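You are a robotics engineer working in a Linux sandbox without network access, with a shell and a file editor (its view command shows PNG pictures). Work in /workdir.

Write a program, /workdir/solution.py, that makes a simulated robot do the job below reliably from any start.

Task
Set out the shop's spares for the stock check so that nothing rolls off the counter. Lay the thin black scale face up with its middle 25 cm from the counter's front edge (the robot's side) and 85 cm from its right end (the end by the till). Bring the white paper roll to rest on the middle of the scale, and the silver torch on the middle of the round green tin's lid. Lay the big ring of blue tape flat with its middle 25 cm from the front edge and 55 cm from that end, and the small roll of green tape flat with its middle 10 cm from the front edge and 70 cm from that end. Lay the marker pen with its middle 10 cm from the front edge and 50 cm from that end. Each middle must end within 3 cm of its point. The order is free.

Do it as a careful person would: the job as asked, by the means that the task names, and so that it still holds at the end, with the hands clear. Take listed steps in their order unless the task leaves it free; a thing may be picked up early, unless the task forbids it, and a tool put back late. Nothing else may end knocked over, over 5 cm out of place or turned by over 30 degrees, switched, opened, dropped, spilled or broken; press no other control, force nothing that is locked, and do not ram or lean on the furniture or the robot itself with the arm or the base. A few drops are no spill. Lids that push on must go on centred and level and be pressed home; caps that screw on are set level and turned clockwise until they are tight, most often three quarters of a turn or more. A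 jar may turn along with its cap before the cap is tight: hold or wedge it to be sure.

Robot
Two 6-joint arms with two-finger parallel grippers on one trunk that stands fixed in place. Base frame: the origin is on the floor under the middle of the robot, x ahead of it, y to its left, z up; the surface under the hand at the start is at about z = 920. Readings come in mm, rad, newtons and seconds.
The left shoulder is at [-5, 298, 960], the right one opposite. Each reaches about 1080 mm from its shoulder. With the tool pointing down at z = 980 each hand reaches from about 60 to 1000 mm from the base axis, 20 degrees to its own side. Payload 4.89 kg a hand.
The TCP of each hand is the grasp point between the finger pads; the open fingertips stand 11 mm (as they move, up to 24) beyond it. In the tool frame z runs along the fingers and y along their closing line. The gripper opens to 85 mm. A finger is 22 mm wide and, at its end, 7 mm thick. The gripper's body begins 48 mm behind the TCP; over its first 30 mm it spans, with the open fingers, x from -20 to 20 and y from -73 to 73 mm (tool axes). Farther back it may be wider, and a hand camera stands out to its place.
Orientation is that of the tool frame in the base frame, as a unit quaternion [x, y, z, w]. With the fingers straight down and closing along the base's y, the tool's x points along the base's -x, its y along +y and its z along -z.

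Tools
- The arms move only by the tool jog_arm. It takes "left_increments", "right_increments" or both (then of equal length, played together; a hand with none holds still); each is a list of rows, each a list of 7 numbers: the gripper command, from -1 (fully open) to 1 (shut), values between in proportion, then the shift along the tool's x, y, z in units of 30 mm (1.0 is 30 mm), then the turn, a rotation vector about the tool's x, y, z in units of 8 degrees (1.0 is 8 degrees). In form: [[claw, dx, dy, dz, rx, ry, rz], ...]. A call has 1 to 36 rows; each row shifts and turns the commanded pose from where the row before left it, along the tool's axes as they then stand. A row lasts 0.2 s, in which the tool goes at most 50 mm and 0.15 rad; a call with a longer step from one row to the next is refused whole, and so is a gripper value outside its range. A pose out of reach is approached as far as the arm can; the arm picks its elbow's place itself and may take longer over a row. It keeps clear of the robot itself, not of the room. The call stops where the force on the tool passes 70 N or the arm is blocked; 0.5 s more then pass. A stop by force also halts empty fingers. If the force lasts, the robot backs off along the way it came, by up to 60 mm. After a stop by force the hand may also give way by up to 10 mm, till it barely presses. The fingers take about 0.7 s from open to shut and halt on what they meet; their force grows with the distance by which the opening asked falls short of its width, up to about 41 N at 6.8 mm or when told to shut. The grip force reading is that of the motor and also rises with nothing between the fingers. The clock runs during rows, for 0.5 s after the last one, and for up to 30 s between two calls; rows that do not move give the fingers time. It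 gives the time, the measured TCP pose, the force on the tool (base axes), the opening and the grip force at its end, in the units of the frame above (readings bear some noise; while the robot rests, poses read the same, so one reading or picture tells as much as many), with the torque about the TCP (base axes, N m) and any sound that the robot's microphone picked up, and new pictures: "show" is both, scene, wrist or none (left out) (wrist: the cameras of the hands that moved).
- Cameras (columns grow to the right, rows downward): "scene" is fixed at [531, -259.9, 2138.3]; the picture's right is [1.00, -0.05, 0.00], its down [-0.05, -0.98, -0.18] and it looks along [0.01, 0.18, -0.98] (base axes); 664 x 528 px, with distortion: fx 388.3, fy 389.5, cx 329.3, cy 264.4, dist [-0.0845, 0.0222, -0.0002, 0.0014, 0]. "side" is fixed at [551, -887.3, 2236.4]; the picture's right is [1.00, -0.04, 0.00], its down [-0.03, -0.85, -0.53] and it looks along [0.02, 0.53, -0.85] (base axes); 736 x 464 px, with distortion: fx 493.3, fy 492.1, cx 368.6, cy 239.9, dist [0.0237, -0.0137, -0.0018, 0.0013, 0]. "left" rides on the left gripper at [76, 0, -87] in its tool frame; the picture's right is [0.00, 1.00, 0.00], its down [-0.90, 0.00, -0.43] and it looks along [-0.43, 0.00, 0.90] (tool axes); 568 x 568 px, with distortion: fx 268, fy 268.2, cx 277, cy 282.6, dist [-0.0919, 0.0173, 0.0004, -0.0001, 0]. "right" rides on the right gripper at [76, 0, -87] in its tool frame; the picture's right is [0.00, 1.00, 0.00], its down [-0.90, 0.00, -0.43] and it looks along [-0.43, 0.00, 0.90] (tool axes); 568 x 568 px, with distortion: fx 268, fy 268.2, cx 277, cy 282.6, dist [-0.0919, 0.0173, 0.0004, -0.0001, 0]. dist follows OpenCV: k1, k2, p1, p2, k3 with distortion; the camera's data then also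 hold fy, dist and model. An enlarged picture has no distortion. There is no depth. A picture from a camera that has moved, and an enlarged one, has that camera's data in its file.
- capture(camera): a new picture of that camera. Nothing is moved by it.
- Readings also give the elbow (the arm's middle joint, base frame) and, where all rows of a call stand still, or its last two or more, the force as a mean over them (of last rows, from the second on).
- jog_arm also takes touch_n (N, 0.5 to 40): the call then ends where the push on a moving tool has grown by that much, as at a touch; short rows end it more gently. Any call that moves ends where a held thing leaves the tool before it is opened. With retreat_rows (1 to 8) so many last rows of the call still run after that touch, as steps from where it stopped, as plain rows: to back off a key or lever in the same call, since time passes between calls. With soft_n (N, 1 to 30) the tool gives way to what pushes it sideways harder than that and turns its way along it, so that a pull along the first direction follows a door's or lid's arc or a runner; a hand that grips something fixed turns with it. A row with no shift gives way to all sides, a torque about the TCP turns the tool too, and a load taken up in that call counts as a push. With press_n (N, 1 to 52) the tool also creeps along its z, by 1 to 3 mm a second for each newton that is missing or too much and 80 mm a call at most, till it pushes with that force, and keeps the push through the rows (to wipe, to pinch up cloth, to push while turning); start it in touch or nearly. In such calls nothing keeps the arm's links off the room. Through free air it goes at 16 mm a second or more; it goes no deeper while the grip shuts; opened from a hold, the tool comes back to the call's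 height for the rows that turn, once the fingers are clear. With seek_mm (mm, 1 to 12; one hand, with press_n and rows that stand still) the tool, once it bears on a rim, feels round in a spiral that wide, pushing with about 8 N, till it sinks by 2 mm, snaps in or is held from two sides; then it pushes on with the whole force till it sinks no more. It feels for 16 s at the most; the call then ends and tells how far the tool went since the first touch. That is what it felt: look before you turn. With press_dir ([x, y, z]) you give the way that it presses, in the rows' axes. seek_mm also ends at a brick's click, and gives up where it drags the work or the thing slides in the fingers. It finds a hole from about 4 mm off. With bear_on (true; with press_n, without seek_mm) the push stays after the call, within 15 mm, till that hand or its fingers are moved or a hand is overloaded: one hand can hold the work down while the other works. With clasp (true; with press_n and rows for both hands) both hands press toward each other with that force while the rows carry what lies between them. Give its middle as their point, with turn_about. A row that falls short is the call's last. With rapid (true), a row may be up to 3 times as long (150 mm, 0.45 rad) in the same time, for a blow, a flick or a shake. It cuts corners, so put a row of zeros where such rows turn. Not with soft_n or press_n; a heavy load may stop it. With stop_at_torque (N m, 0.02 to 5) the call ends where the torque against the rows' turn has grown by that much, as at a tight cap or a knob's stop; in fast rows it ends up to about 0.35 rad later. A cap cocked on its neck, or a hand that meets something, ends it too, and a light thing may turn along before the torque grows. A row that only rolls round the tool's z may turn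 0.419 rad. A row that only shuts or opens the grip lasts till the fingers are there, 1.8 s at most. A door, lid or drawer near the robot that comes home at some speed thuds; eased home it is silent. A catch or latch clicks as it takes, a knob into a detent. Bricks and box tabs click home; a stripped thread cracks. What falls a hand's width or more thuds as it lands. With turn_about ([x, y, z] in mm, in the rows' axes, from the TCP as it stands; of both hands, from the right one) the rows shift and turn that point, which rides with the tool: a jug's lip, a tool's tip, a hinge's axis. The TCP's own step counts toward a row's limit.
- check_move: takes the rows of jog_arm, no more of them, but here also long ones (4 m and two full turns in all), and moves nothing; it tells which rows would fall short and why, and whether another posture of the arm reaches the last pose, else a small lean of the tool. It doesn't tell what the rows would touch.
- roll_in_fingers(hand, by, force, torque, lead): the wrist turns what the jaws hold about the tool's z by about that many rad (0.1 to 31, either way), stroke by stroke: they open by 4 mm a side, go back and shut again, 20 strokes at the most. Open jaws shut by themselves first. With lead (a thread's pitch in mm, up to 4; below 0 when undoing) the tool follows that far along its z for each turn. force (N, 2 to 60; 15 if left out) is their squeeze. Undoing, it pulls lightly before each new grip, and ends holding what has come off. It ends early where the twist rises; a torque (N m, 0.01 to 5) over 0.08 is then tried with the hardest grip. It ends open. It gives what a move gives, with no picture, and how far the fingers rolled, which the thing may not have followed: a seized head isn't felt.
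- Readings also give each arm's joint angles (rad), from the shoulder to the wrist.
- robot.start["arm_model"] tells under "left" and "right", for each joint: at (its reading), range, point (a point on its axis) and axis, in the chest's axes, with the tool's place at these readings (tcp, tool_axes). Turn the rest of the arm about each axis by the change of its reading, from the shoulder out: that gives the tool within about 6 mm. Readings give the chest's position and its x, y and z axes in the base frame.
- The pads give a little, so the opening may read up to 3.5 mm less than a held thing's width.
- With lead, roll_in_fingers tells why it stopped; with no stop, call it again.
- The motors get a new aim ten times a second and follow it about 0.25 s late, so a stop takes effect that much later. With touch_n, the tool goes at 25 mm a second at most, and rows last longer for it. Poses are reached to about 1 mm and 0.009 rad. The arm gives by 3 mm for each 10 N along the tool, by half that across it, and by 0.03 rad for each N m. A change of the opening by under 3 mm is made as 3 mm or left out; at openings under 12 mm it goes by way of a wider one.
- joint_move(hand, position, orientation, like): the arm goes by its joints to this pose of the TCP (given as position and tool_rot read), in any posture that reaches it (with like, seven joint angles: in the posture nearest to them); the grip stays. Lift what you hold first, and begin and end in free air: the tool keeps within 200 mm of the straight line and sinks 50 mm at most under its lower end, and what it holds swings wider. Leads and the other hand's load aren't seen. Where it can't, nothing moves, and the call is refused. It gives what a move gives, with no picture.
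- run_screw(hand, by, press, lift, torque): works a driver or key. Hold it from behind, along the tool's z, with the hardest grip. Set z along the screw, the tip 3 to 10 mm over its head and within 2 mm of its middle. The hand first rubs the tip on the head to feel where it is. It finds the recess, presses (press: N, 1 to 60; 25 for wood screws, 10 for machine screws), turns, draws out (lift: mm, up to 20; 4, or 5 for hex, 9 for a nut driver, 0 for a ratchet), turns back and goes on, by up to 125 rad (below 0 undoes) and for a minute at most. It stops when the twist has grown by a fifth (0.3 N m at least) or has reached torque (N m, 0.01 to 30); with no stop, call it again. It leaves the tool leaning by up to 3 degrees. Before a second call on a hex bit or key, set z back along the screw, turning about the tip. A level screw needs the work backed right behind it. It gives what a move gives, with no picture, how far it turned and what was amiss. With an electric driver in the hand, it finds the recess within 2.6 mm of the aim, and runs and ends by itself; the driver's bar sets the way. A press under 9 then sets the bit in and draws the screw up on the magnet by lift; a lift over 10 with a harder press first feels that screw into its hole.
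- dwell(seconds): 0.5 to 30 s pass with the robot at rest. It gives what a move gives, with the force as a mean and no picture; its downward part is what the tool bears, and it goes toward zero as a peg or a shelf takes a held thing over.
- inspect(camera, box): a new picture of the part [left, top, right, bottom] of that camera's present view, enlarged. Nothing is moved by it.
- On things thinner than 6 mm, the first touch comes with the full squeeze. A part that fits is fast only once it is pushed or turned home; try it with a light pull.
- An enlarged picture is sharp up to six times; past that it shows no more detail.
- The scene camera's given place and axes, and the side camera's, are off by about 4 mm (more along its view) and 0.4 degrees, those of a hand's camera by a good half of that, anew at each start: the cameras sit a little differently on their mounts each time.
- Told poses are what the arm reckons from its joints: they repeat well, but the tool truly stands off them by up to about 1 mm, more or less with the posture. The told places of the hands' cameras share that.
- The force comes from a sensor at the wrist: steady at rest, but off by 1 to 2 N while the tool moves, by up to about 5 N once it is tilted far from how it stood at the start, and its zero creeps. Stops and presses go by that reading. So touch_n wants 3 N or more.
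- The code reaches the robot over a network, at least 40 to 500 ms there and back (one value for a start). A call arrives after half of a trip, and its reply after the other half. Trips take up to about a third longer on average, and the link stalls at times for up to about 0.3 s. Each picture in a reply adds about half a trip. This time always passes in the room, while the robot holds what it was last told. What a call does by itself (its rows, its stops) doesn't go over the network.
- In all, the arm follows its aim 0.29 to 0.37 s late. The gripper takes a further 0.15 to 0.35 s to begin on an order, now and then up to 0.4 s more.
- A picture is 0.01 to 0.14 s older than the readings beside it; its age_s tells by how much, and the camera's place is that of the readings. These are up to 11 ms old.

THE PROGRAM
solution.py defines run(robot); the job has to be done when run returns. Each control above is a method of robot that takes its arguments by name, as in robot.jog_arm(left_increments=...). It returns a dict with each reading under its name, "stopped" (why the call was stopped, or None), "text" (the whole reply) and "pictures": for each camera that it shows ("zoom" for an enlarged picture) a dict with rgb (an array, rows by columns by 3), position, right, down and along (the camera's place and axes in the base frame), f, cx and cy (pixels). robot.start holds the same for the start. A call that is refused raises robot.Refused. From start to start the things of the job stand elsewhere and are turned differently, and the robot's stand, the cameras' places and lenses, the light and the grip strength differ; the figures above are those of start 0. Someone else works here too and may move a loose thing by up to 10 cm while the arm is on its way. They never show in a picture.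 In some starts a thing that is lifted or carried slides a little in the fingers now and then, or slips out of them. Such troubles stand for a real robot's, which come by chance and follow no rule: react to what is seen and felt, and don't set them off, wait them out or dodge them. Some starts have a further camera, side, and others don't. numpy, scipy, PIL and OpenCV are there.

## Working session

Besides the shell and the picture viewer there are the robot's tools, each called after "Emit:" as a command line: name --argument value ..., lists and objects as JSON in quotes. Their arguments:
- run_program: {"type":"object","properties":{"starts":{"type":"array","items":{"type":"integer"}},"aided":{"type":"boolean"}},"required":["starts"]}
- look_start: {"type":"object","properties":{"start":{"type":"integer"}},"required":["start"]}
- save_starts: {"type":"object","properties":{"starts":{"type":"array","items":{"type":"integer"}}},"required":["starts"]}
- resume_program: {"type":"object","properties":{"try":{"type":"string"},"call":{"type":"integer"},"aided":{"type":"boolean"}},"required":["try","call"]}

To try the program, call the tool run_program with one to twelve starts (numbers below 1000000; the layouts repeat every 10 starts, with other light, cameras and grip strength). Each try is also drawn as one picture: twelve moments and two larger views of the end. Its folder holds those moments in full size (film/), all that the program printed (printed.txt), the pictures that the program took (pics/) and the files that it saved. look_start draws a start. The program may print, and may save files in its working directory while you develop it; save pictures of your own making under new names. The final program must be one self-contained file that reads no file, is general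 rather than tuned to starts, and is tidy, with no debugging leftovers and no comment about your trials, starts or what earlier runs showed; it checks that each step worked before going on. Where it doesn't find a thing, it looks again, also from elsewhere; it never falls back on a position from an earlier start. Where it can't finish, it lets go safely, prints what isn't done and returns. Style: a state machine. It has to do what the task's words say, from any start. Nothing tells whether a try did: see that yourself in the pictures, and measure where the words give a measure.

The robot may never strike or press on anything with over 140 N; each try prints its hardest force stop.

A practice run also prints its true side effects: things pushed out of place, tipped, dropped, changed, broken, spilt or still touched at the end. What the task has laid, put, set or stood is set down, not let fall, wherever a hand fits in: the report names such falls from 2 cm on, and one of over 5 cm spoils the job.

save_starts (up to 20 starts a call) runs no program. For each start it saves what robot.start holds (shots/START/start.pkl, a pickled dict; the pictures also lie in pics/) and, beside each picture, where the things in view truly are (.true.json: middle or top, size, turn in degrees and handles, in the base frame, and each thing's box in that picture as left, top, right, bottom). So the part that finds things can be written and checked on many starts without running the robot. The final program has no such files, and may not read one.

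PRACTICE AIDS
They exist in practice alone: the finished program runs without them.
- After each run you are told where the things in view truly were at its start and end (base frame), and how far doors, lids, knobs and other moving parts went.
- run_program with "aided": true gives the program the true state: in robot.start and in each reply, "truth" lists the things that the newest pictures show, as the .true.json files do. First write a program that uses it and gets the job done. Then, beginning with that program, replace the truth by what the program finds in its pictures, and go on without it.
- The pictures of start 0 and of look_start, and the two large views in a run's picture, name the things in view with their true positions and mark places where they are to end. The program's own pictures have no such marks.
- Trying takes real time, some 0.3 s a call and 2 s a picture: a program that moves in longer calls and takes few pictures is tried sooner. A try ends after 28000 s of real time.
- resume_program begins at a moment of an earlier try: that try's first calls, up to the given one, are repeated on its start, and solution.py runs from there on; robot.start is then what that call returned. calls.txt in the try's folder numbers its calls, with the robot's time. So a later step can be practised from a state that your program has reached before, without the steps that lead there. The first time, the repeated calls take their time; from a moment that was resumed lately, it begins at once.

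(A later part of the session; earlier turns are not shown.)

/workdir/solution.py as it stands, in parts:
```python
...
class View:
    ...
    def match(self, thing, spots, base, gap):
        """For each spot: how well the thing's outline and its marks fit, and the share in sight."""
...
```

Emit:
run_program --starts '[200,201,202,203,204,205,206,207,208,209]'

```text
start 200: the program ran to its end; ended at 355 s after 221 calls; force stops 0; side effects: none; picture: runs/016_start200/film.png
truly, at the start (base frame, mm): kitchen scale middle [596.0, 65.0, 929.0], turned -90.0 degrees; packing counter top [840.0, 25.0, 920.0], turned -90.0 degrees; till roll middle [781.0, -73.0, 953.0], turned 145.0 degrees; torch middle [473.0, 270.0, 942.0], turned -90.0 degrees; tin of butter cookies middle [718.0, 376.0, 959.0], turned -41.0 degrees; masking tape middle [643.0, -385.0, 932.0], turned -121.0 degrees; insulating tape middle [525.0, -130.0, 929.0], turned 166.0 degrees; marker pen middle [681.0, -556.0, 929.0], turned -90.0 degrees; kitchen scale tare button middle [510.0, 10.0, 939.0], slid to -0.0 (shut 0.0, open 2.0); stationery drawer middle [542.0, 35.0, 828.0], slid to 0.0 (shut 0.0, open 250.0); cleaning drawer middle [542.0, -420.0, 828.0], slid to 0.0 (shut 0.0, open 250.0); mug middle [830.0, -338.0, 967.0], turned -90.0 degrees
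truly, at the end (base frame, mm): kitchen scale middle [680.0, 111.0, 929.0], turned -90.0 degrees; packing counter top [840.0, 25.0, 920.0], turned -90.0 degrees; till roll middle [679.0, 112.0, 971.0], turned 145.0 degrees; torch middle [721.0, 379.0, 1020.0], turned -90.0 degrees; tin of butter cookies middle [718.0, 376.0, 959.0], turned -41.0 degrees; masking tape middle [680.0, -188.0, 932.0], turned -121.0 degrees; insulating tape middle [529.0, -38.0, 929.0], turned 166.0 degrees; marker pen middle [529.0, -240.0, 929.0], turned -90.0 degrees
truly, parts that move: kitchen scale tare button slides from 0 (shut) to 2 (open) mm: -0 at the start, -0 to -0 on the way, -0 at the end; stationery drawer slides from 0 (shut) to 250 (open) mm: 0 at the start, 0 to 0 on the way, 0 at the end; cleaning drawer slides from 0 (shut) to 250 (open) mm: 0 at the start, 0 to 0 on the way, 0 at the end; spares drawer slides from 0 (shut) to 250 (open) mm: 0 at the start, 0 to 0 on the way, 0 at the end; stapler arm turns from 0 (shut) to 9 (open) degrees: -0 at the start, -0 to -0 on the way, -0 at the end
PUSH: the scale was hard to push
Done: all six things were seen on their points.

start 201: the program ran to its end; ended at 330 s after 200 calls; force stops 0; side effects: none; picture: runs/016_start201/film.png
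truly, at the start (base frame, mm): kitchen scale middle [588.0, -46.0, 929.0], turned -90.0 degrees; packing counter top [840.0, -25.0, 920.0], turned -90.0 degrees; till roll middle [664.0, -234.0, 953.0], turned 106.0 degrees; torch middle [484.0, 173.0, 942.0], turned -90.0 degrees; tin of butter cookies middle [760.0, 607.0, 959.0], turned 101.0 degrees; masking tape middle [569.0, -444.0, 932.0], turned 6.0 degrees; insulating tape middle [546.0, -273.0, 929.0], turned -9.0 degrees; marker pen middle [507.0, -698.0, 929.0], turned -90.0 degrees; kitchen scale tare button middle [502.0, -101.0, 939.0], slid to -0.0 (shut 0.0, open 2.0); cleaning drawer middle [542.0, -470.0, 828.0], slid to 0.0 (shut 0.0, open 250.0); mug middle [830.0, -388.0, 967.0], turned -90.0 degrees; stationery drawer middle [542.0, -15.0, 828.0], slid to 0.0 (shut 0.0, open 250.0); flask cup middle [900.0, -580.0, 1152.0], turned -70.0 degrees; vacuum flask middle [900.0, -580.0, 1046.0], turned -70.0 degrees
truly, at the end (base frame, mm): kitchen scale middle [684.0, 61.0, 929.0], turned -90.0 degrees; packing counter top [840.0, -25.0, 920.0], turned -90.0 degrees; till roll middle [684.0, 59.0, 971.0], turned 106.0 degrees; torch middle [761.0, 613.0, 1020.0], turned -90.0 degrees; tin of butter cookies middle [760.0, 607.0, 959.0], turned 101.0 degrees; masking tape middle [682.0, -238.0, 932.0], turned 7.0 degrees; insulating tape middle [532.0, -87.0, 929.0], turned -9.0 degrees; marker pen middle [532.0, -288.0, 929.0], turned -90.0 degrees
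truly, parts that move: kitchen scale tare button slides from 0 (shut) to 2 (open) mm: -0 at the start, -0 to -0 on the way, -0 at the end; cleaning drawer slides from 0 (shut) to 250 (open) mm: 0 at the start, 0 to 0 on the way, 0 at the end; stationery drawer slides from 0 (shut) to 250 (open) mm: 0 at the start, 0 to 0 on the way, 0 at the end; spares drawer slides from 0 (shut) to 250 (open) mm: 0 at the start, 0 to 0 on the way, 0 at the end; stapler arm turns from 0 (shut) to 9 (open) degrees: -0 at the start, -0 to -0 on the way, -0 at the end
Done: all six things were seen on their points.

start 202: the program ran to its end; ended at 365 s after 221 calls; force stops 0; side effects: none; picture: runs/016_start202/film.png
truly, at the start (base frame, mm): kitchen scale middle [589.0, 198.0, 929.0], turned -90.0 degrees; packing counter top [890.0, -25.0, 920.0], turned -90.0 degrees; till roll middle [712.0, -154.0, 953.0], turned -91.0 degrees; torch middle [528.0, 493.0, 942.0], turned -90.0 degrees; tin of butter cookies middle [781.0, 580.0, 959.0], turned -97.0 degrees; masking tape middle [682.0, -490.0, 932.0], turned 131.0 degrees; insulating tape middle [587.0, -252.0, 929.0], turned -167.0 degrees; marker pen middle [715.0, -662.0, 929.0], turned -90.0 degrees; kitchen scale tare button middle [503.0, 143.0, 939.0], slid to -0.0 (shut 0.0, open 2.0)
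truly, at the end (base frame, mm): kitchen scale middle [726.0, 60.0, 929.0], turned -91.0 degrees; packing counter top [890.0, -25.0, 920.0], turned -90.0 degrees; till roll middle [726.0, 60.0, 971.0], turned -91.0 degrees; torch middle [784.0, 583.0, 1020.0], turned -90.0 degrees; tin of butter cookies middle [781.0, 580.0, 959.0], turned -97.0 degrees; masking tape middle [730.0, -240.0, 932.0], turned 129.0 degrees; insulating tape middle [584.0, -88.0, 929.0], turned -167.0 degrees; marker pen middle [579.0, -292.0, 929.0], turned -90.0 degrees
truly, parts that move: kitchen scale tare button slides from 0 (shut) to 2 (open) mm: -0 at the start, -0 to -0 on the way, -0 at the end; cleaning drawer slides from 0 (shut) to 250 (open) mm: 0 at the start, 0 to 0 on the way, 0 at the end; spares drawer slides from 0 (shut) to 250 (open) mm: 0 at the start, 0 to 0 on the way, 0 at the end; stationery drawer slides from 0 (shut) to 250 (open) mm: 0 at the start, 0 to 0 on the way, 0 at the end; stapler arm turns from 0 (shut) to 9 (open) degrees: -0 at the start, -0 to -0 on the way, -0 at the end
PUSH: the scale was hard to push
Done: all six things were seen on their points.

start 203: the program ran to its end; ended at 378 s after 200 calls; force stops 0; side effects: none; picture: runs/016_start203/film.png
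truly, at the start (base frame, mm): kitchen scale middle [704.0, 193.0, 929.0], turned -90.0 degrees; packing counter top [890.0, -25.0, 920.0], turned -90.0 degrees; till roll middle [838.0, -181.0, 953.0], turned 108.0 degrees; torch middle [543.0, 171.0, 942.0], turned -90.0 degrees; tin of butter cookies middle [751.0, 620.0, 959.0], turned 89.0 degrees; masking tape middle [693.0, -304.0, 932.0], turned 32.0 degrees; insulating tape middle [570.0, -199.0, 929.0], turned 85.0 degrees; marker pen middle [515.0, -462.0, 929.0], turned -90.0 degrees; kitchen scale tare button middle [618.0, 138.0, 939.0], slid to -0.0 (shut 0.0, open 2.0); spares drawer middle [592.0, 440.0, 828.0], slid to 0.0 (shut 0.0, open 250.0); stationery drawer middle [592.0, -15.0, 828.0], slid to 0.0 (shut 0.0, open 250.0)
truly, at the end (base frame, mm): kitchen scale middle [728.0, 63.0, 929.0], turned -90.0 degrees; packing counter top [890.0, -25.0, 920.0], turned -90.0 degrees; till roll middle [729.0, 63.0, 971.0], turned 108.0 degrees; torch middle [750.0, 623.0, 1020.0], turned -90.0 degrees; tin of butter cookies middle [751.0, 620.0, 959.0], turned 89.0 degrees; masking tape middle [730.0, -240.0, 932.0], turned 30.0 degrees; insulating tape middle [581.0, -90.0, 929.0], turned 85.0 degrees; marker pen middle [579.0, -291.0, 929.0], turned -90.0 degrees
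truly, parts that move: kitchen scale tare button slides from 0 (shut) to 2 (open) mm: -0 at the start, -0 to -0 on the way, -0 at the end; spares drawer slides from 0 (shut) to 250 (open) mm: 0 at the start, 0 to 0 on the way, 0 at the end; stationery drawer slides from 0 (shut) to 250 (open) mm: 0 at the start, 0 to 0 on the way, 0 at the end; cleaning drawer slides from 0 (shut) to 250 (open) mm: 0 at the start, 0 to 0 on the way, 0 at the end; stapler arm turns from 0 (shut) to 9 (open) degrees: -0 at the start, -0 to -0 on the way, -0 at the end
Done: all six things were seen on their points.

start 204: the program ran to its end; ended at 316 s after 200 calls; force stops 0; side effects: none; picture: runs/016_start204/film.png
truly, at the start (base frame, mm): kitchen scale middle [806.0, 46.0, 929.0], turned -90.0 degrees; packing counter top [890.0, -75.0, 920.0], turned -90.0 degrees; till roll middle [756.0, -261.0, 953.0], turned 134.0 degrees; torch middle [606.0, 345.0, 942.0], turned -90.0 degrees; tin of butter cookies middle [776.0, 386.0, 959.0], turned 63.0 degrees; masking tape middle [696.0, -430.0, 932.0], turned -95.0 degrees; insulating tape middle [573.0, -293.0, 929.0], turned -70.0 degrees; marker pen middle [781.0, -579.0, 929.0], turned -90.0 degrees; kitchen scale tare button middle [720.0, -9.0, 939.0], slid to -0.0 (shut 0.0, open 2.0); cleaning drawer middle [592.0, -520.0, 828.0], slid to 0.0 (shut 0.0, open 250.0); stationery drawer middle [592.0, -65.0, 828.0], slid to 0.0 (shut 0.0, open 250.0); mug middle [880.0, -438.0, 967.0], turned -90.0 degrees
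truly, at the end (base frame, mm): kitchen scale middle [731.0, 14.0, 929.0], turned -90.0 degrees; packing counter top [890.0, -75.0, 920.0], turned -90.0 degrees; till roll middle [733.0, 10.0, 971.0], turned 135.0 degrees; torch middle [779.0, 387.0, 1020.0], turned -135.0 degrees; tin of butter cookies middle [776.0, 386.0, 959.0], turned 63.0 degrees; masking tape middle [730.0, -287.0, 932.0], turned -96.0 degrees; insulating tape middle [579.0, -140.0, 929.0], turned -72.0 degrees; marker pen middle [578.0, -339.0, 929.0], turned -90.0 degrees
truly, parts that move: kitchen scale tare button slides from 0 (shut) to 2 (open) mm: -0 at the start, -0 to -0 on the way, -0 at the end; cleaning drawer slides from 0 (shut) to 250 (open) mm: 0 at the start, 0 to 0 on the way, 0 at the end; stationery drawer slides from 0 (shut) to 250 (open) mm: 0 at the start, 0 to 0 on the way, 0 at the end; spares drawer slides from 0 (shut) to 250 (open) mm: 0 at the start, 0 to 0 on the way, 0 at the end; stapler arm turns from 0 (shut) to 9 (open) degrees: -0 at the start, -0 to -0 on the way, -0 at the end
Done: all six things were seen on their points.

start 205: the program ran to its end; ended at 339 s after 219 calls; force stops 0; side effects: none; picture: runs/016_start205/film.png
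truly, at the start (base frame, mm): kitchen scale middle [630.0, 52.0, 929.0], turned -90.0 degrees; packing counter top [890.0, 25.0, 920.0], turned -90.0 degrees; till roll middle [833.0, -115.0, 953.0], turned -92.0 degrees; torch middle [670.0, 416.0, 942.0], turned -90.0 degrees; tin of butter cookies middle [851.0, 546.0, 959.0], turned 70.0 degrees; masking tape middle [688.0, -444.0, 932.0], turned -125.0 degrees; insulating tape middle [574.0, -193.0, 929.0], turned -162.0 degrees; marker pen middle [577.0, -412.0, 929.0], turned -90.0 degrees; kitchen scale tare button middle [544.0, -3.0, 939.0], slid to -0.0 (shut 0.0, open 2.0); stationery drawer middle [592.0, 35.0, 828.0], slid to 0.0 (shut 0.0, open 250.0)
truly, at the end (base frame, mm): kitchen scale middle [725.0, 113.0, 929.0], turned -89.0 degrees; packing counter top [890.0, 25.0, 920.0], turned -90.0 degrees; till roll middle [728.0, 111.0, 971.0], turned -91.0 degrees; torch middle [855.0, 550.0, 1020.0], turned -90.0 degrees; tin of butter cookies middle [851.0, 546.0, 959.0], turned 70.0 degrees; masking tape middle [730.0, -189.0, 932.0], turned -125.0 degrees; insulating tape middle [580.0, -39.0, 929.0], turned -162.0 degrees; marker pen middle [579.0, -241.0, 929.0], turned -91.0 degrees
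truly, parts that move: kitchen scale tare button slides from 0 (shut) to 2 (open) mm: -0 at the start, -0 to -0 on the way, -0 at the end; stationery drawer slides from 0 (shut) to 250 (open) mm: 0 at the start, 0 to 0 on the way, 0 at the end; cleaning drawer slides from 0 (shut) to 250 (open) mm: 0 at the start, 0 to 0 on the way, 0 at the end; spares drawer slides from 0 (shut) to 250 (open) mm: 0 at the start, 0 to 0 on the way, 0 at the end; stapler arm turns from 0 (shut) to 9 (open) degrees: -0 at the start, -0 to -0 on the way, -0 at the end
PUSH: the scale was hard to push
PUSH: the scale was hard to push
Done: all six things were seen on their points.

start 206: the program ran to its end; ended at 320 s after 201 calls; force stops 0; side effects: none; picture: runs/016_start206/film.png
truly, at the start (base frame, mm): kitchen scale middle [643.0, -235.0, 929.0], turned -90.0 degrees; packing counter top [890.0, -75.0, 920.0], turned -90.0 degrees; till roll middle [830.0, -241.0, 953.0], turned -8.0 degrees; torch middle [548.0, 249.0, 942.0], turned -90.0 degrees; tin of butter cookies middle [762.0, 310.0, 959.0], turned 162.0 degrees; masking tape middle [671.0, -546.0, 932.0], turned 92.0 degrees; insulating tape middle [549.0, -375.0, 929.0], turned -13.0 degrees; marker pen middle [773.0, -488.0, 929.0], turned -90.0 degrees; kitchen scale tare button middle [557.0, -290.0, 939.0], slid to -0.0 (shut 0.0, open 2.0); cleaning drawer middle [592.0, -520.0, 828.0], slid to 0.0 (shut 0.0, open 250.0)
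truly, at the end (base frame, mm): kitchen scale middle [731.0, 13.0, 929.0], turned -90.0 degrees; packing counter top [890.0, -75.0, 920.0], turned -90.0 degrees; till roll middle [730.0, 13.0, 971.0], turned 22.0 degrees; torch middle [761.0, 311.0, 1020.0], turned -90.0 degrees; tin of butter cookies middle [762.0, 310.0, 959.0], turned 162.0 degrees; masking tape middle [729.0, -288.0, 932.0], turned 91.0 degrees; insulating tape middle [581.0, -138.0, 929.0], turned -14.0 degrees; marker pen middle [579.0, -339.0, 929.0], turned -90.0 degrees
truly, parts that move: kitchen scale tare button slides from 0 (shut) to 2 (open) mm: -0 at the start, -0 to -0 on the way, -0 at the end; cleaning drawer slides from 0 (shut) to 250 (open) mm: 0 at the start, 0 to 0 on the way, 0 at the end; spares drawer slides from 0 (shut) to 250 (open) mm: 0 at the start, 0 to 0 on the way, 0 at the end; stationery drawer slides from 0 (shut) to 250 (open) mm: 0 at the start, 0 to 0 on the way, 0 at the end; stapler arm turns from 0 (shut) to 9 (open) degrees: -0 at the start, -0 to -0 on the way, -0 at the end
Done: all six things were seen on their points.

start 207: the program ran to its end; ended at 288 s after 200 calls; force stops 0; side effects: none; picture: runs/016_start207/film.png
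truly, at the start (base frame, mm): kitchen scale middle [682.0, -54.0, 929.0], turned -90.0 degrees; packing counter top [890.0, -25.0, 920.0], turned -90.0 degrees; till roll middle [877.0, -144.0, 953.0], turned -18.0 degrees; torch middle [647.0, 361.0, 942.0], turned -90.0 degrees; tin of butter cookies middle [824.0, 436.0, 959.0], turned -176.0 degrees; masking tape middle [689.0, -362.0, 932.0], turned 174.0 degrees; insulating tape middle [570.0, -212.0, 929.0], turned -19.0 degrees; marker pen middle [576.0, -452.0, 929.0], turned -90.0 degrees; kitchen scale tare button middle [596.0, -109.0, 939.0], slid to -0.0 (shut 0.0, open 2.0); stationery drawer middle [592.0, -15.0, 828.0], slid to 0.0 (shut 0.0, open 250.0); spares drawer middle [592.0, 440.0, 828.0], slid to 0.0 (shut 0.0, open 250.0)
truly, at the end (base frame, mm): kitchen scale middle [729.0, 57.0, 929.0], turned -90.0 degrees; packing counter top [890.0, -25.0, 920.0], turned -90.0 degrees; till roll middle [728.0, 54.0, 971.0], turned 26.0 degrees; torch middle [826.0, 440.0, 1020.0], turned -90.0 degrees; tin of butter cookies middle [824.0, 436.0, 959.0], turned -176.0 degrees; masking tape middle [729.0, -244.0, 932.0], turned 173.0 degrees; insulating tape middle [579.0, -93.0, 929.0], turned -20.0 degrees; marker pen middle [577.0, -296.0, 929.0], turned -91.0 degrees
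truly, parts that move: kitchen scale tare button slides from 0 (shut) to 2 (open) mm: -0 at the start, -0 to -0 on the way, -0 at the end; stationery drawer slides from 0 (shut) to 250 (open) mm: 0 at the start, 0 to 0 on the way, 0 at the end; spares drawer slides from 0 (shut) to 250 (open) mm: 0 at the start, 0 to 0 on the way, 0 at the end; cleaning drawer slides from 0 (shut) to 250 (open) mm: 0 at the start, 0 to 0 on the way, 0 at the end; stapler arm turns from 0 (shut) to 9 (open) degrees: -0 at the start, -0 to -0 on the way, -0 at the end
Done: all six things were seen on their points.

start 208: the program ran to its end; ended at 324 s after 201 calls; force stops 0; side effects: none; picture: runs/016_start208/film.png
truly, at the start (base frame, mm): kitchen scale middle [552.0, -131.0, 929.0], turned -90.0 degrees; packing counter top [840.0, -25.0, 920.0], turned -90.0 degrees; till roll middle [750.0, -203.0, 953.0], turned 93.0 degrees; torch middle [559.0, 307.0, 942.0], turned -90.0 degrees; tin of butter cookies middle [773.0, 315.0, 959.0], turned 92.0 degrees; masking tape middle [664.0, -423.0, 932.0], turned 161.0 degrees; insulating tape middle [547.0, -297.0, 929.0], turned -8.0 degrees; marker pen middle [590.0, -664.0, 929.0], turned -90.0 degrees; kitchen scale tare button middle [466.0, -186.0, 939.0], slid to -0.0 (shut 0.0, open 2.0); cleaning drawer middle [542.0, -470.0, 828.0], slid to 0.0 (shut 0.0, open 250.0); mug middle [830.0, -388.0, 967.0], turned -90.0 degrees; flask cup middle [900.0, -580.0, 1152.0], turned -70.0 degrees; stationery drawer middle [542.0, -15.0, 828.0], slid to 0.0 (shut 0.0, open 250.0); vacuum flask middle [900.0, -580.0, 1046.0], turned -70.0 degrees
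truly, at the end (base frame, mm): kitchen scale middle [681.0, 63.0, 929.0], turned -90.0 degrees; packing counter top [840.0, -25.0, 920.0], turned -90.0 degrees; till roll middle [683.0, 64.0, 971.0], turned 93.0 degrees; torch middle [772.0, 319.0, 1020.0], turned -90.0 degrees; tin of butter cookies middle [773.0, 315.0, 959.0], turned 92.0 degrees; masking tape middle [683.0, -238.0, 932.0], turned 161.0 degrees; insulating tape middle [532.0, -88.0, 929.0], turned -9.0 degrees; marker pen middle [531.0, -290.0, 929.0], turned -90.0 degrees
truly, parts that move: kitchen scale tare button slides from 0 (shut) to 2 (open) mm: -0 at the start, -0 to -0 on the way, -0 at the end; cleaning drawer slides from 0 (shut) to 250 (open) mm: 0 at the start, 0 to 0 on the way, 0 at the end; stationery drawer slides from 0 (shut) to 250 (open) mm: 0 at the start, 0 to 0 on the way, 0 at the end; spares drawer slides from 0 (shut) to 250 (open) mm: 0 at the start, 0 to 0 on the way, 0 at the end; stapler arm turns from 0 (shut) to 9 (open) degrees: -0 at the start, -0 to -0 on the way, -0 at the end
Done: all six things were seen on their points.

start 209: the program ran to its end; ended at 420 s after 269 calls; force stops 0; side effects: none; picture: runs/016_start209/film.png
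truly, at the start (base frame, mm): kitchen scale middle [762.0, -66.0, 929.0], turned -90.0 degrees; packing counter top [940.0, -25.0, 920.0], turned -90.0 degrees; till roll middle [936.0, -212.0, 953.0], turned -142.0 degrees; torch middle [580.0, 504.0, 942.0], turned -90.0 degrees; tin of butter cookies middle [877.0, 565.0, 959.0], turned -4.0 degrees; masking tape middle [733.0, -548.0, 932.0], turned 117.0 degrees; insulating tape middle [655.0, -303.0, 929.0], turned 87.0 degrees; marker pen middle [569.0, -676.0, 929.0], turned -90.0 degrees; kitchen scale tare button middle [676.0, -121.0, 939.0], slid to -0.0 (shut 0.0, open 2.0)
truly, at the end (base frame, mm): kitchen scale middle [777.0, 62.0, 929.0], turned -89.0 degrees; packing counter top [940.0, -25.0, 920.0], turned -90.0 degrees; till roll middle [777.0, 61.0, 971.0], turned -141.0 degrees; torch middle [880.0, 567.0, 1020.0], turned -90.0 degrees; tin of butter cookies middle [877.0, 565.0, 959.0], turned -4.0 degrees; masking tape middle [776.0, -240.0, 932.0], turned 117.0 degrees; insulating tape middle [628.0, -91.0, 929.0], turned 87.0 degrees; marker pen middle [624.0, -294.0, 929.0], turned -90.0 degrees
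truly, parts that move: kitchen scale tare button slides from 0 (shut) to 2 (open) mm: -0 at the start, -0 to -0 on the way, -0 at the end; cleaning drawer slides from 0 (shut) to 250 (open) mm: 0 at the start, 0 to 0 on the way, 0 at the end; spares drawer slides from 0 (shut) to 250 (open) mm: 0 at the start, 0 to 0 on the way, 0 at the end; stationery drawer slides from 0 (shut) to 250 (open) mm: 0 at the start, 0 to 0 on the way, 0 at the end; stapler arm turns from 0 (shut) to 9 (open) degrees: -0 at the start, -0 to -0 on the way, -0 at the end
PUSH: the scale is not where it was
Done: all six things were seen on their points.
```

```bash
cd /workdir; cat > score.py <<'EOF'
import numpy as np
def score(name,top,scale,roll,torch,tin,blue,green,marker):
    c=np.array(top)-[410,765]; d=lambda a,b:int(round(np.linalg.norm(np.subtract(a,b))))
    print(name,dict(scale=d(scale,c+[250,850]),roll=d(roll,scale),torch=d(torch,tin),blue=d(blue,c+[250,550]),green=d(green,c+[100,700]),marker=d(marker,c+[100,500])))
if __name__=='__main__':
    score(200,(840,25),(680,111),(679,112),(721,379),(718,376),(680,-188),(529,-38),(529,-240))
    score(201,(840,-25),(684,61),(684,59),(761,613),(760,607),(682,-238),(532,-87),(532,-288))
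    score(202,(890,-25),(726,60),(726,60),(784,583),(781,580),(730,-240),(584,-88),(579,-292))
    score(203,(890,-25),(728,63),(729,63),(750,623),(751,620),(730,-240),(581,-90),(579,-291))
    score(204,(890,-75),(731,14),(733,10),(779,387),(776,386),(730,-287),(579,-140),(578,-339))
    score(205,(890,25),(725,113),(728,111),(855,550),(851,546),(730,-189),(580,-39),(579,-241))
    score(206,(890,-75),(731,13),(730,13),(761,311),(762,310),(729,-288),(581,-138),(579,-339))
    score(207,(890,-25),(729,57),(728,54),(826,440),(824,436),(729,-244),(579,-93),(577,-296))
    score(208,(840,-25),(681,63),(683,64),(772,319),(773,315),(683,-238),(532,-88),(531,-290))
    score(209,(940,-25),(777,62),(777,61),(880,567),(877,565),(776,-240),(628,-91),(624,-294))
EOF
python score.py; grep -n -B3 -A3 '20.0' runs/016_start205/calls.txt | grep -i touch | cut -c1-260 | head -20; sed -n 40,60p runs/016_start205/calls.txt | cut -c1-250
```

```text
200 {'scale': 1, 'roll': 1, 'torch': 4, 'blue': 2, 'green': 2, 'marker': 1}
201 {'scale': 4, 'roll': 2, 'torch': 6, 'blue': 3, 'green': 4, 'marker': 3}
202 {'scale': 4, 'roll': 0, 'torch': 4, 'blue': 0, 'green': 4, 'marker': 2}
203 {'scale': 4, 'roll': 1, 'torch': 3, 'blue': 0, 'green': 1, 'marker': 1}
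204 {'scale': 4, 'roll': 4, 'torch': 3, 'blue': 3, 'green': 1, 'marker': 2}
205 {'scale': 6, 'roll': 4, 'torch': 6, 'blue': 1, 'green': 1, 'marker': 1}
206 {'scale': 3, 'roll': 1, 'torch': 1, 'blue': 2, 'green': 2, 'marker': 1}
207 {'scale': 3, 'roll': 3, 'torch': 4, 'blue': 4, 'green': 3, 'marker': 7}
208 {'scale': 3, 'roll': 2, 'torch': 4, 'blue': 4, 'green': 3, 'marker': 1}
209 {'scale': 4, 'roll': 1, 'torch': 4, 'blue': 4, 'green': 2, 'marker': 7}
40 80.3 s capture
41 80.6 s capture
42 81.0 s capture
43 84.1 s jog_arm
44 88.2 s jog_arm
45 88.4 s capture
46 88.9 s capture
47 89.2 s capture
48 91.9 s jog_arm
49 92.0 s capture
50 92.4 s capture
51 92.7 s capture
52 94.9 s jog_arm
53 95.1 s capture
54 95.5 s capture
55 95.8 s capture
56 98.1 s jog_arm
57 102.4 s jog_arm
58 103.9 s jog_arm
59 105.7 s jog_arm
60 108.1 s jog_arm
```

View /workdir/runs/016_start209/film.png

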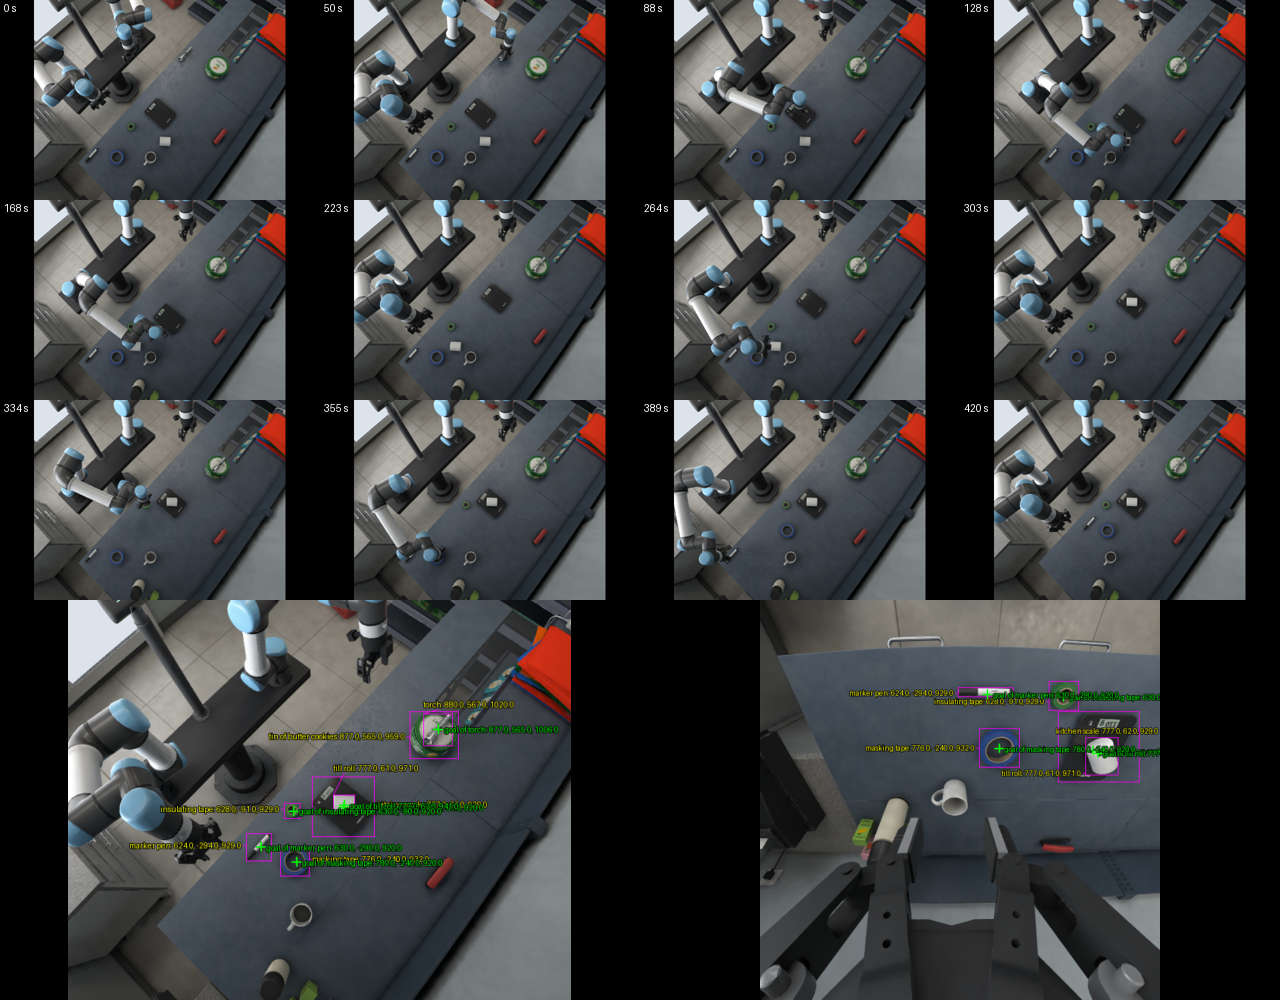

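```bash
cd /workdir; grep -B6 "hard to push" runs/0*/log.txt | cut -c1-220; grep -h "touch=20.0" runs/0{08,09,12,13,14,15}*/log.txt | grep "w=8" | sed 's/.*F=//' | cut -c1-30 | python -c "
import sys,re,numpy as np
F=np.array([eval(re.match(r'\[.*?\]',l)[0]) for l in sys.stdin]); print(len(F),np.percentile(np.linalg.norm(F,axis=1),[5,50,90,100]), np.percentile(F[:,2],[5,50,90,100]))"; md5sum solution.py
```

```text
runs/009_start50/log.txt-    #57 look 16 ['left']
runs/009_start50/log.txt-      scale: [592.06, 111.5, 0.01] on None score 1.02 close True err [-2.9, -1.5] 0.1s
runs/009_start50/log.txt-    #58 t=118.9 left rows=7 touch=4.0 at=[457.7, 110.9, 935.2] w=85.2 F=[0.1, -0.2, -0.6] 
runs/009_start50/log.txt-    #59 t=123.9 left rows=22 touch=20.0 at=[546.9, 112.2, 935.3] w=85.2 F=[0.7, -0.3, -0.9] stopped in row 21 (left hand): the force on the tool changed by as much as was asked; the comma
runs/009_start50/log.txt-        ~ kitchen scale [595.0, 113.0, 929.0] -> [672.0, 114.0, 929.0] yaw -90.0 tilt 0
runs/009_start50/log.txt-    #60 t=125.4 left rows=3 touch=None at=[538.3, 112.1, 935.5] w=85.2 F=[0.2, -1.2, -1.3] 
runs/009_start50/log.txt:  !! Setback('the scale was hard to push')
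--
runs/009_start52/log.txt-    #39 look 11 ['left']
runs/009_start52/log.txt-      scale: [587.82, 199.41, -0.0] on None score 0.87 close True err [-1.2, 1.4] 0.0s
runs/009_start52/log.txt-    #40 t=81.0 left rows=6 touch=4.0 at=[453.3, 199.4, 935.5] w=85.0 F=[0.2, -0.5, -0.6] 
runs/009_start52/log.txt-    #41 t=84.0 left rows=33 touch=20.0 at=[500.6, 198.9, 935.4] w=85.0 F=[0.7, -0.5, -0.2] stopped in row 12 (left hand): the force on the tool changed by as much as was asked; the comma
runs/009_start52/log.txt-        ~ kitchen scale [589.0, 198.0, 929.0] -> [628.0, 197.0, 929.0] yaw -90.0 tilt 0
runs/009_start52/log.txt-    #42 t=85.6 left rows=4 touch=None at=[492.2, 199.1, 935.4] w=85.0 F=[0.2, 0.0, 0.2] 
runs/009_start52/log.txt:  !! Setback('the scale was hard to push')
85 [2.06197194 4.23438307 5.62103601 9.19728221] [0.1 1.7 2.5 6.5]
d876b0b97c37223cd23db2a6b603347e  solution.py
```

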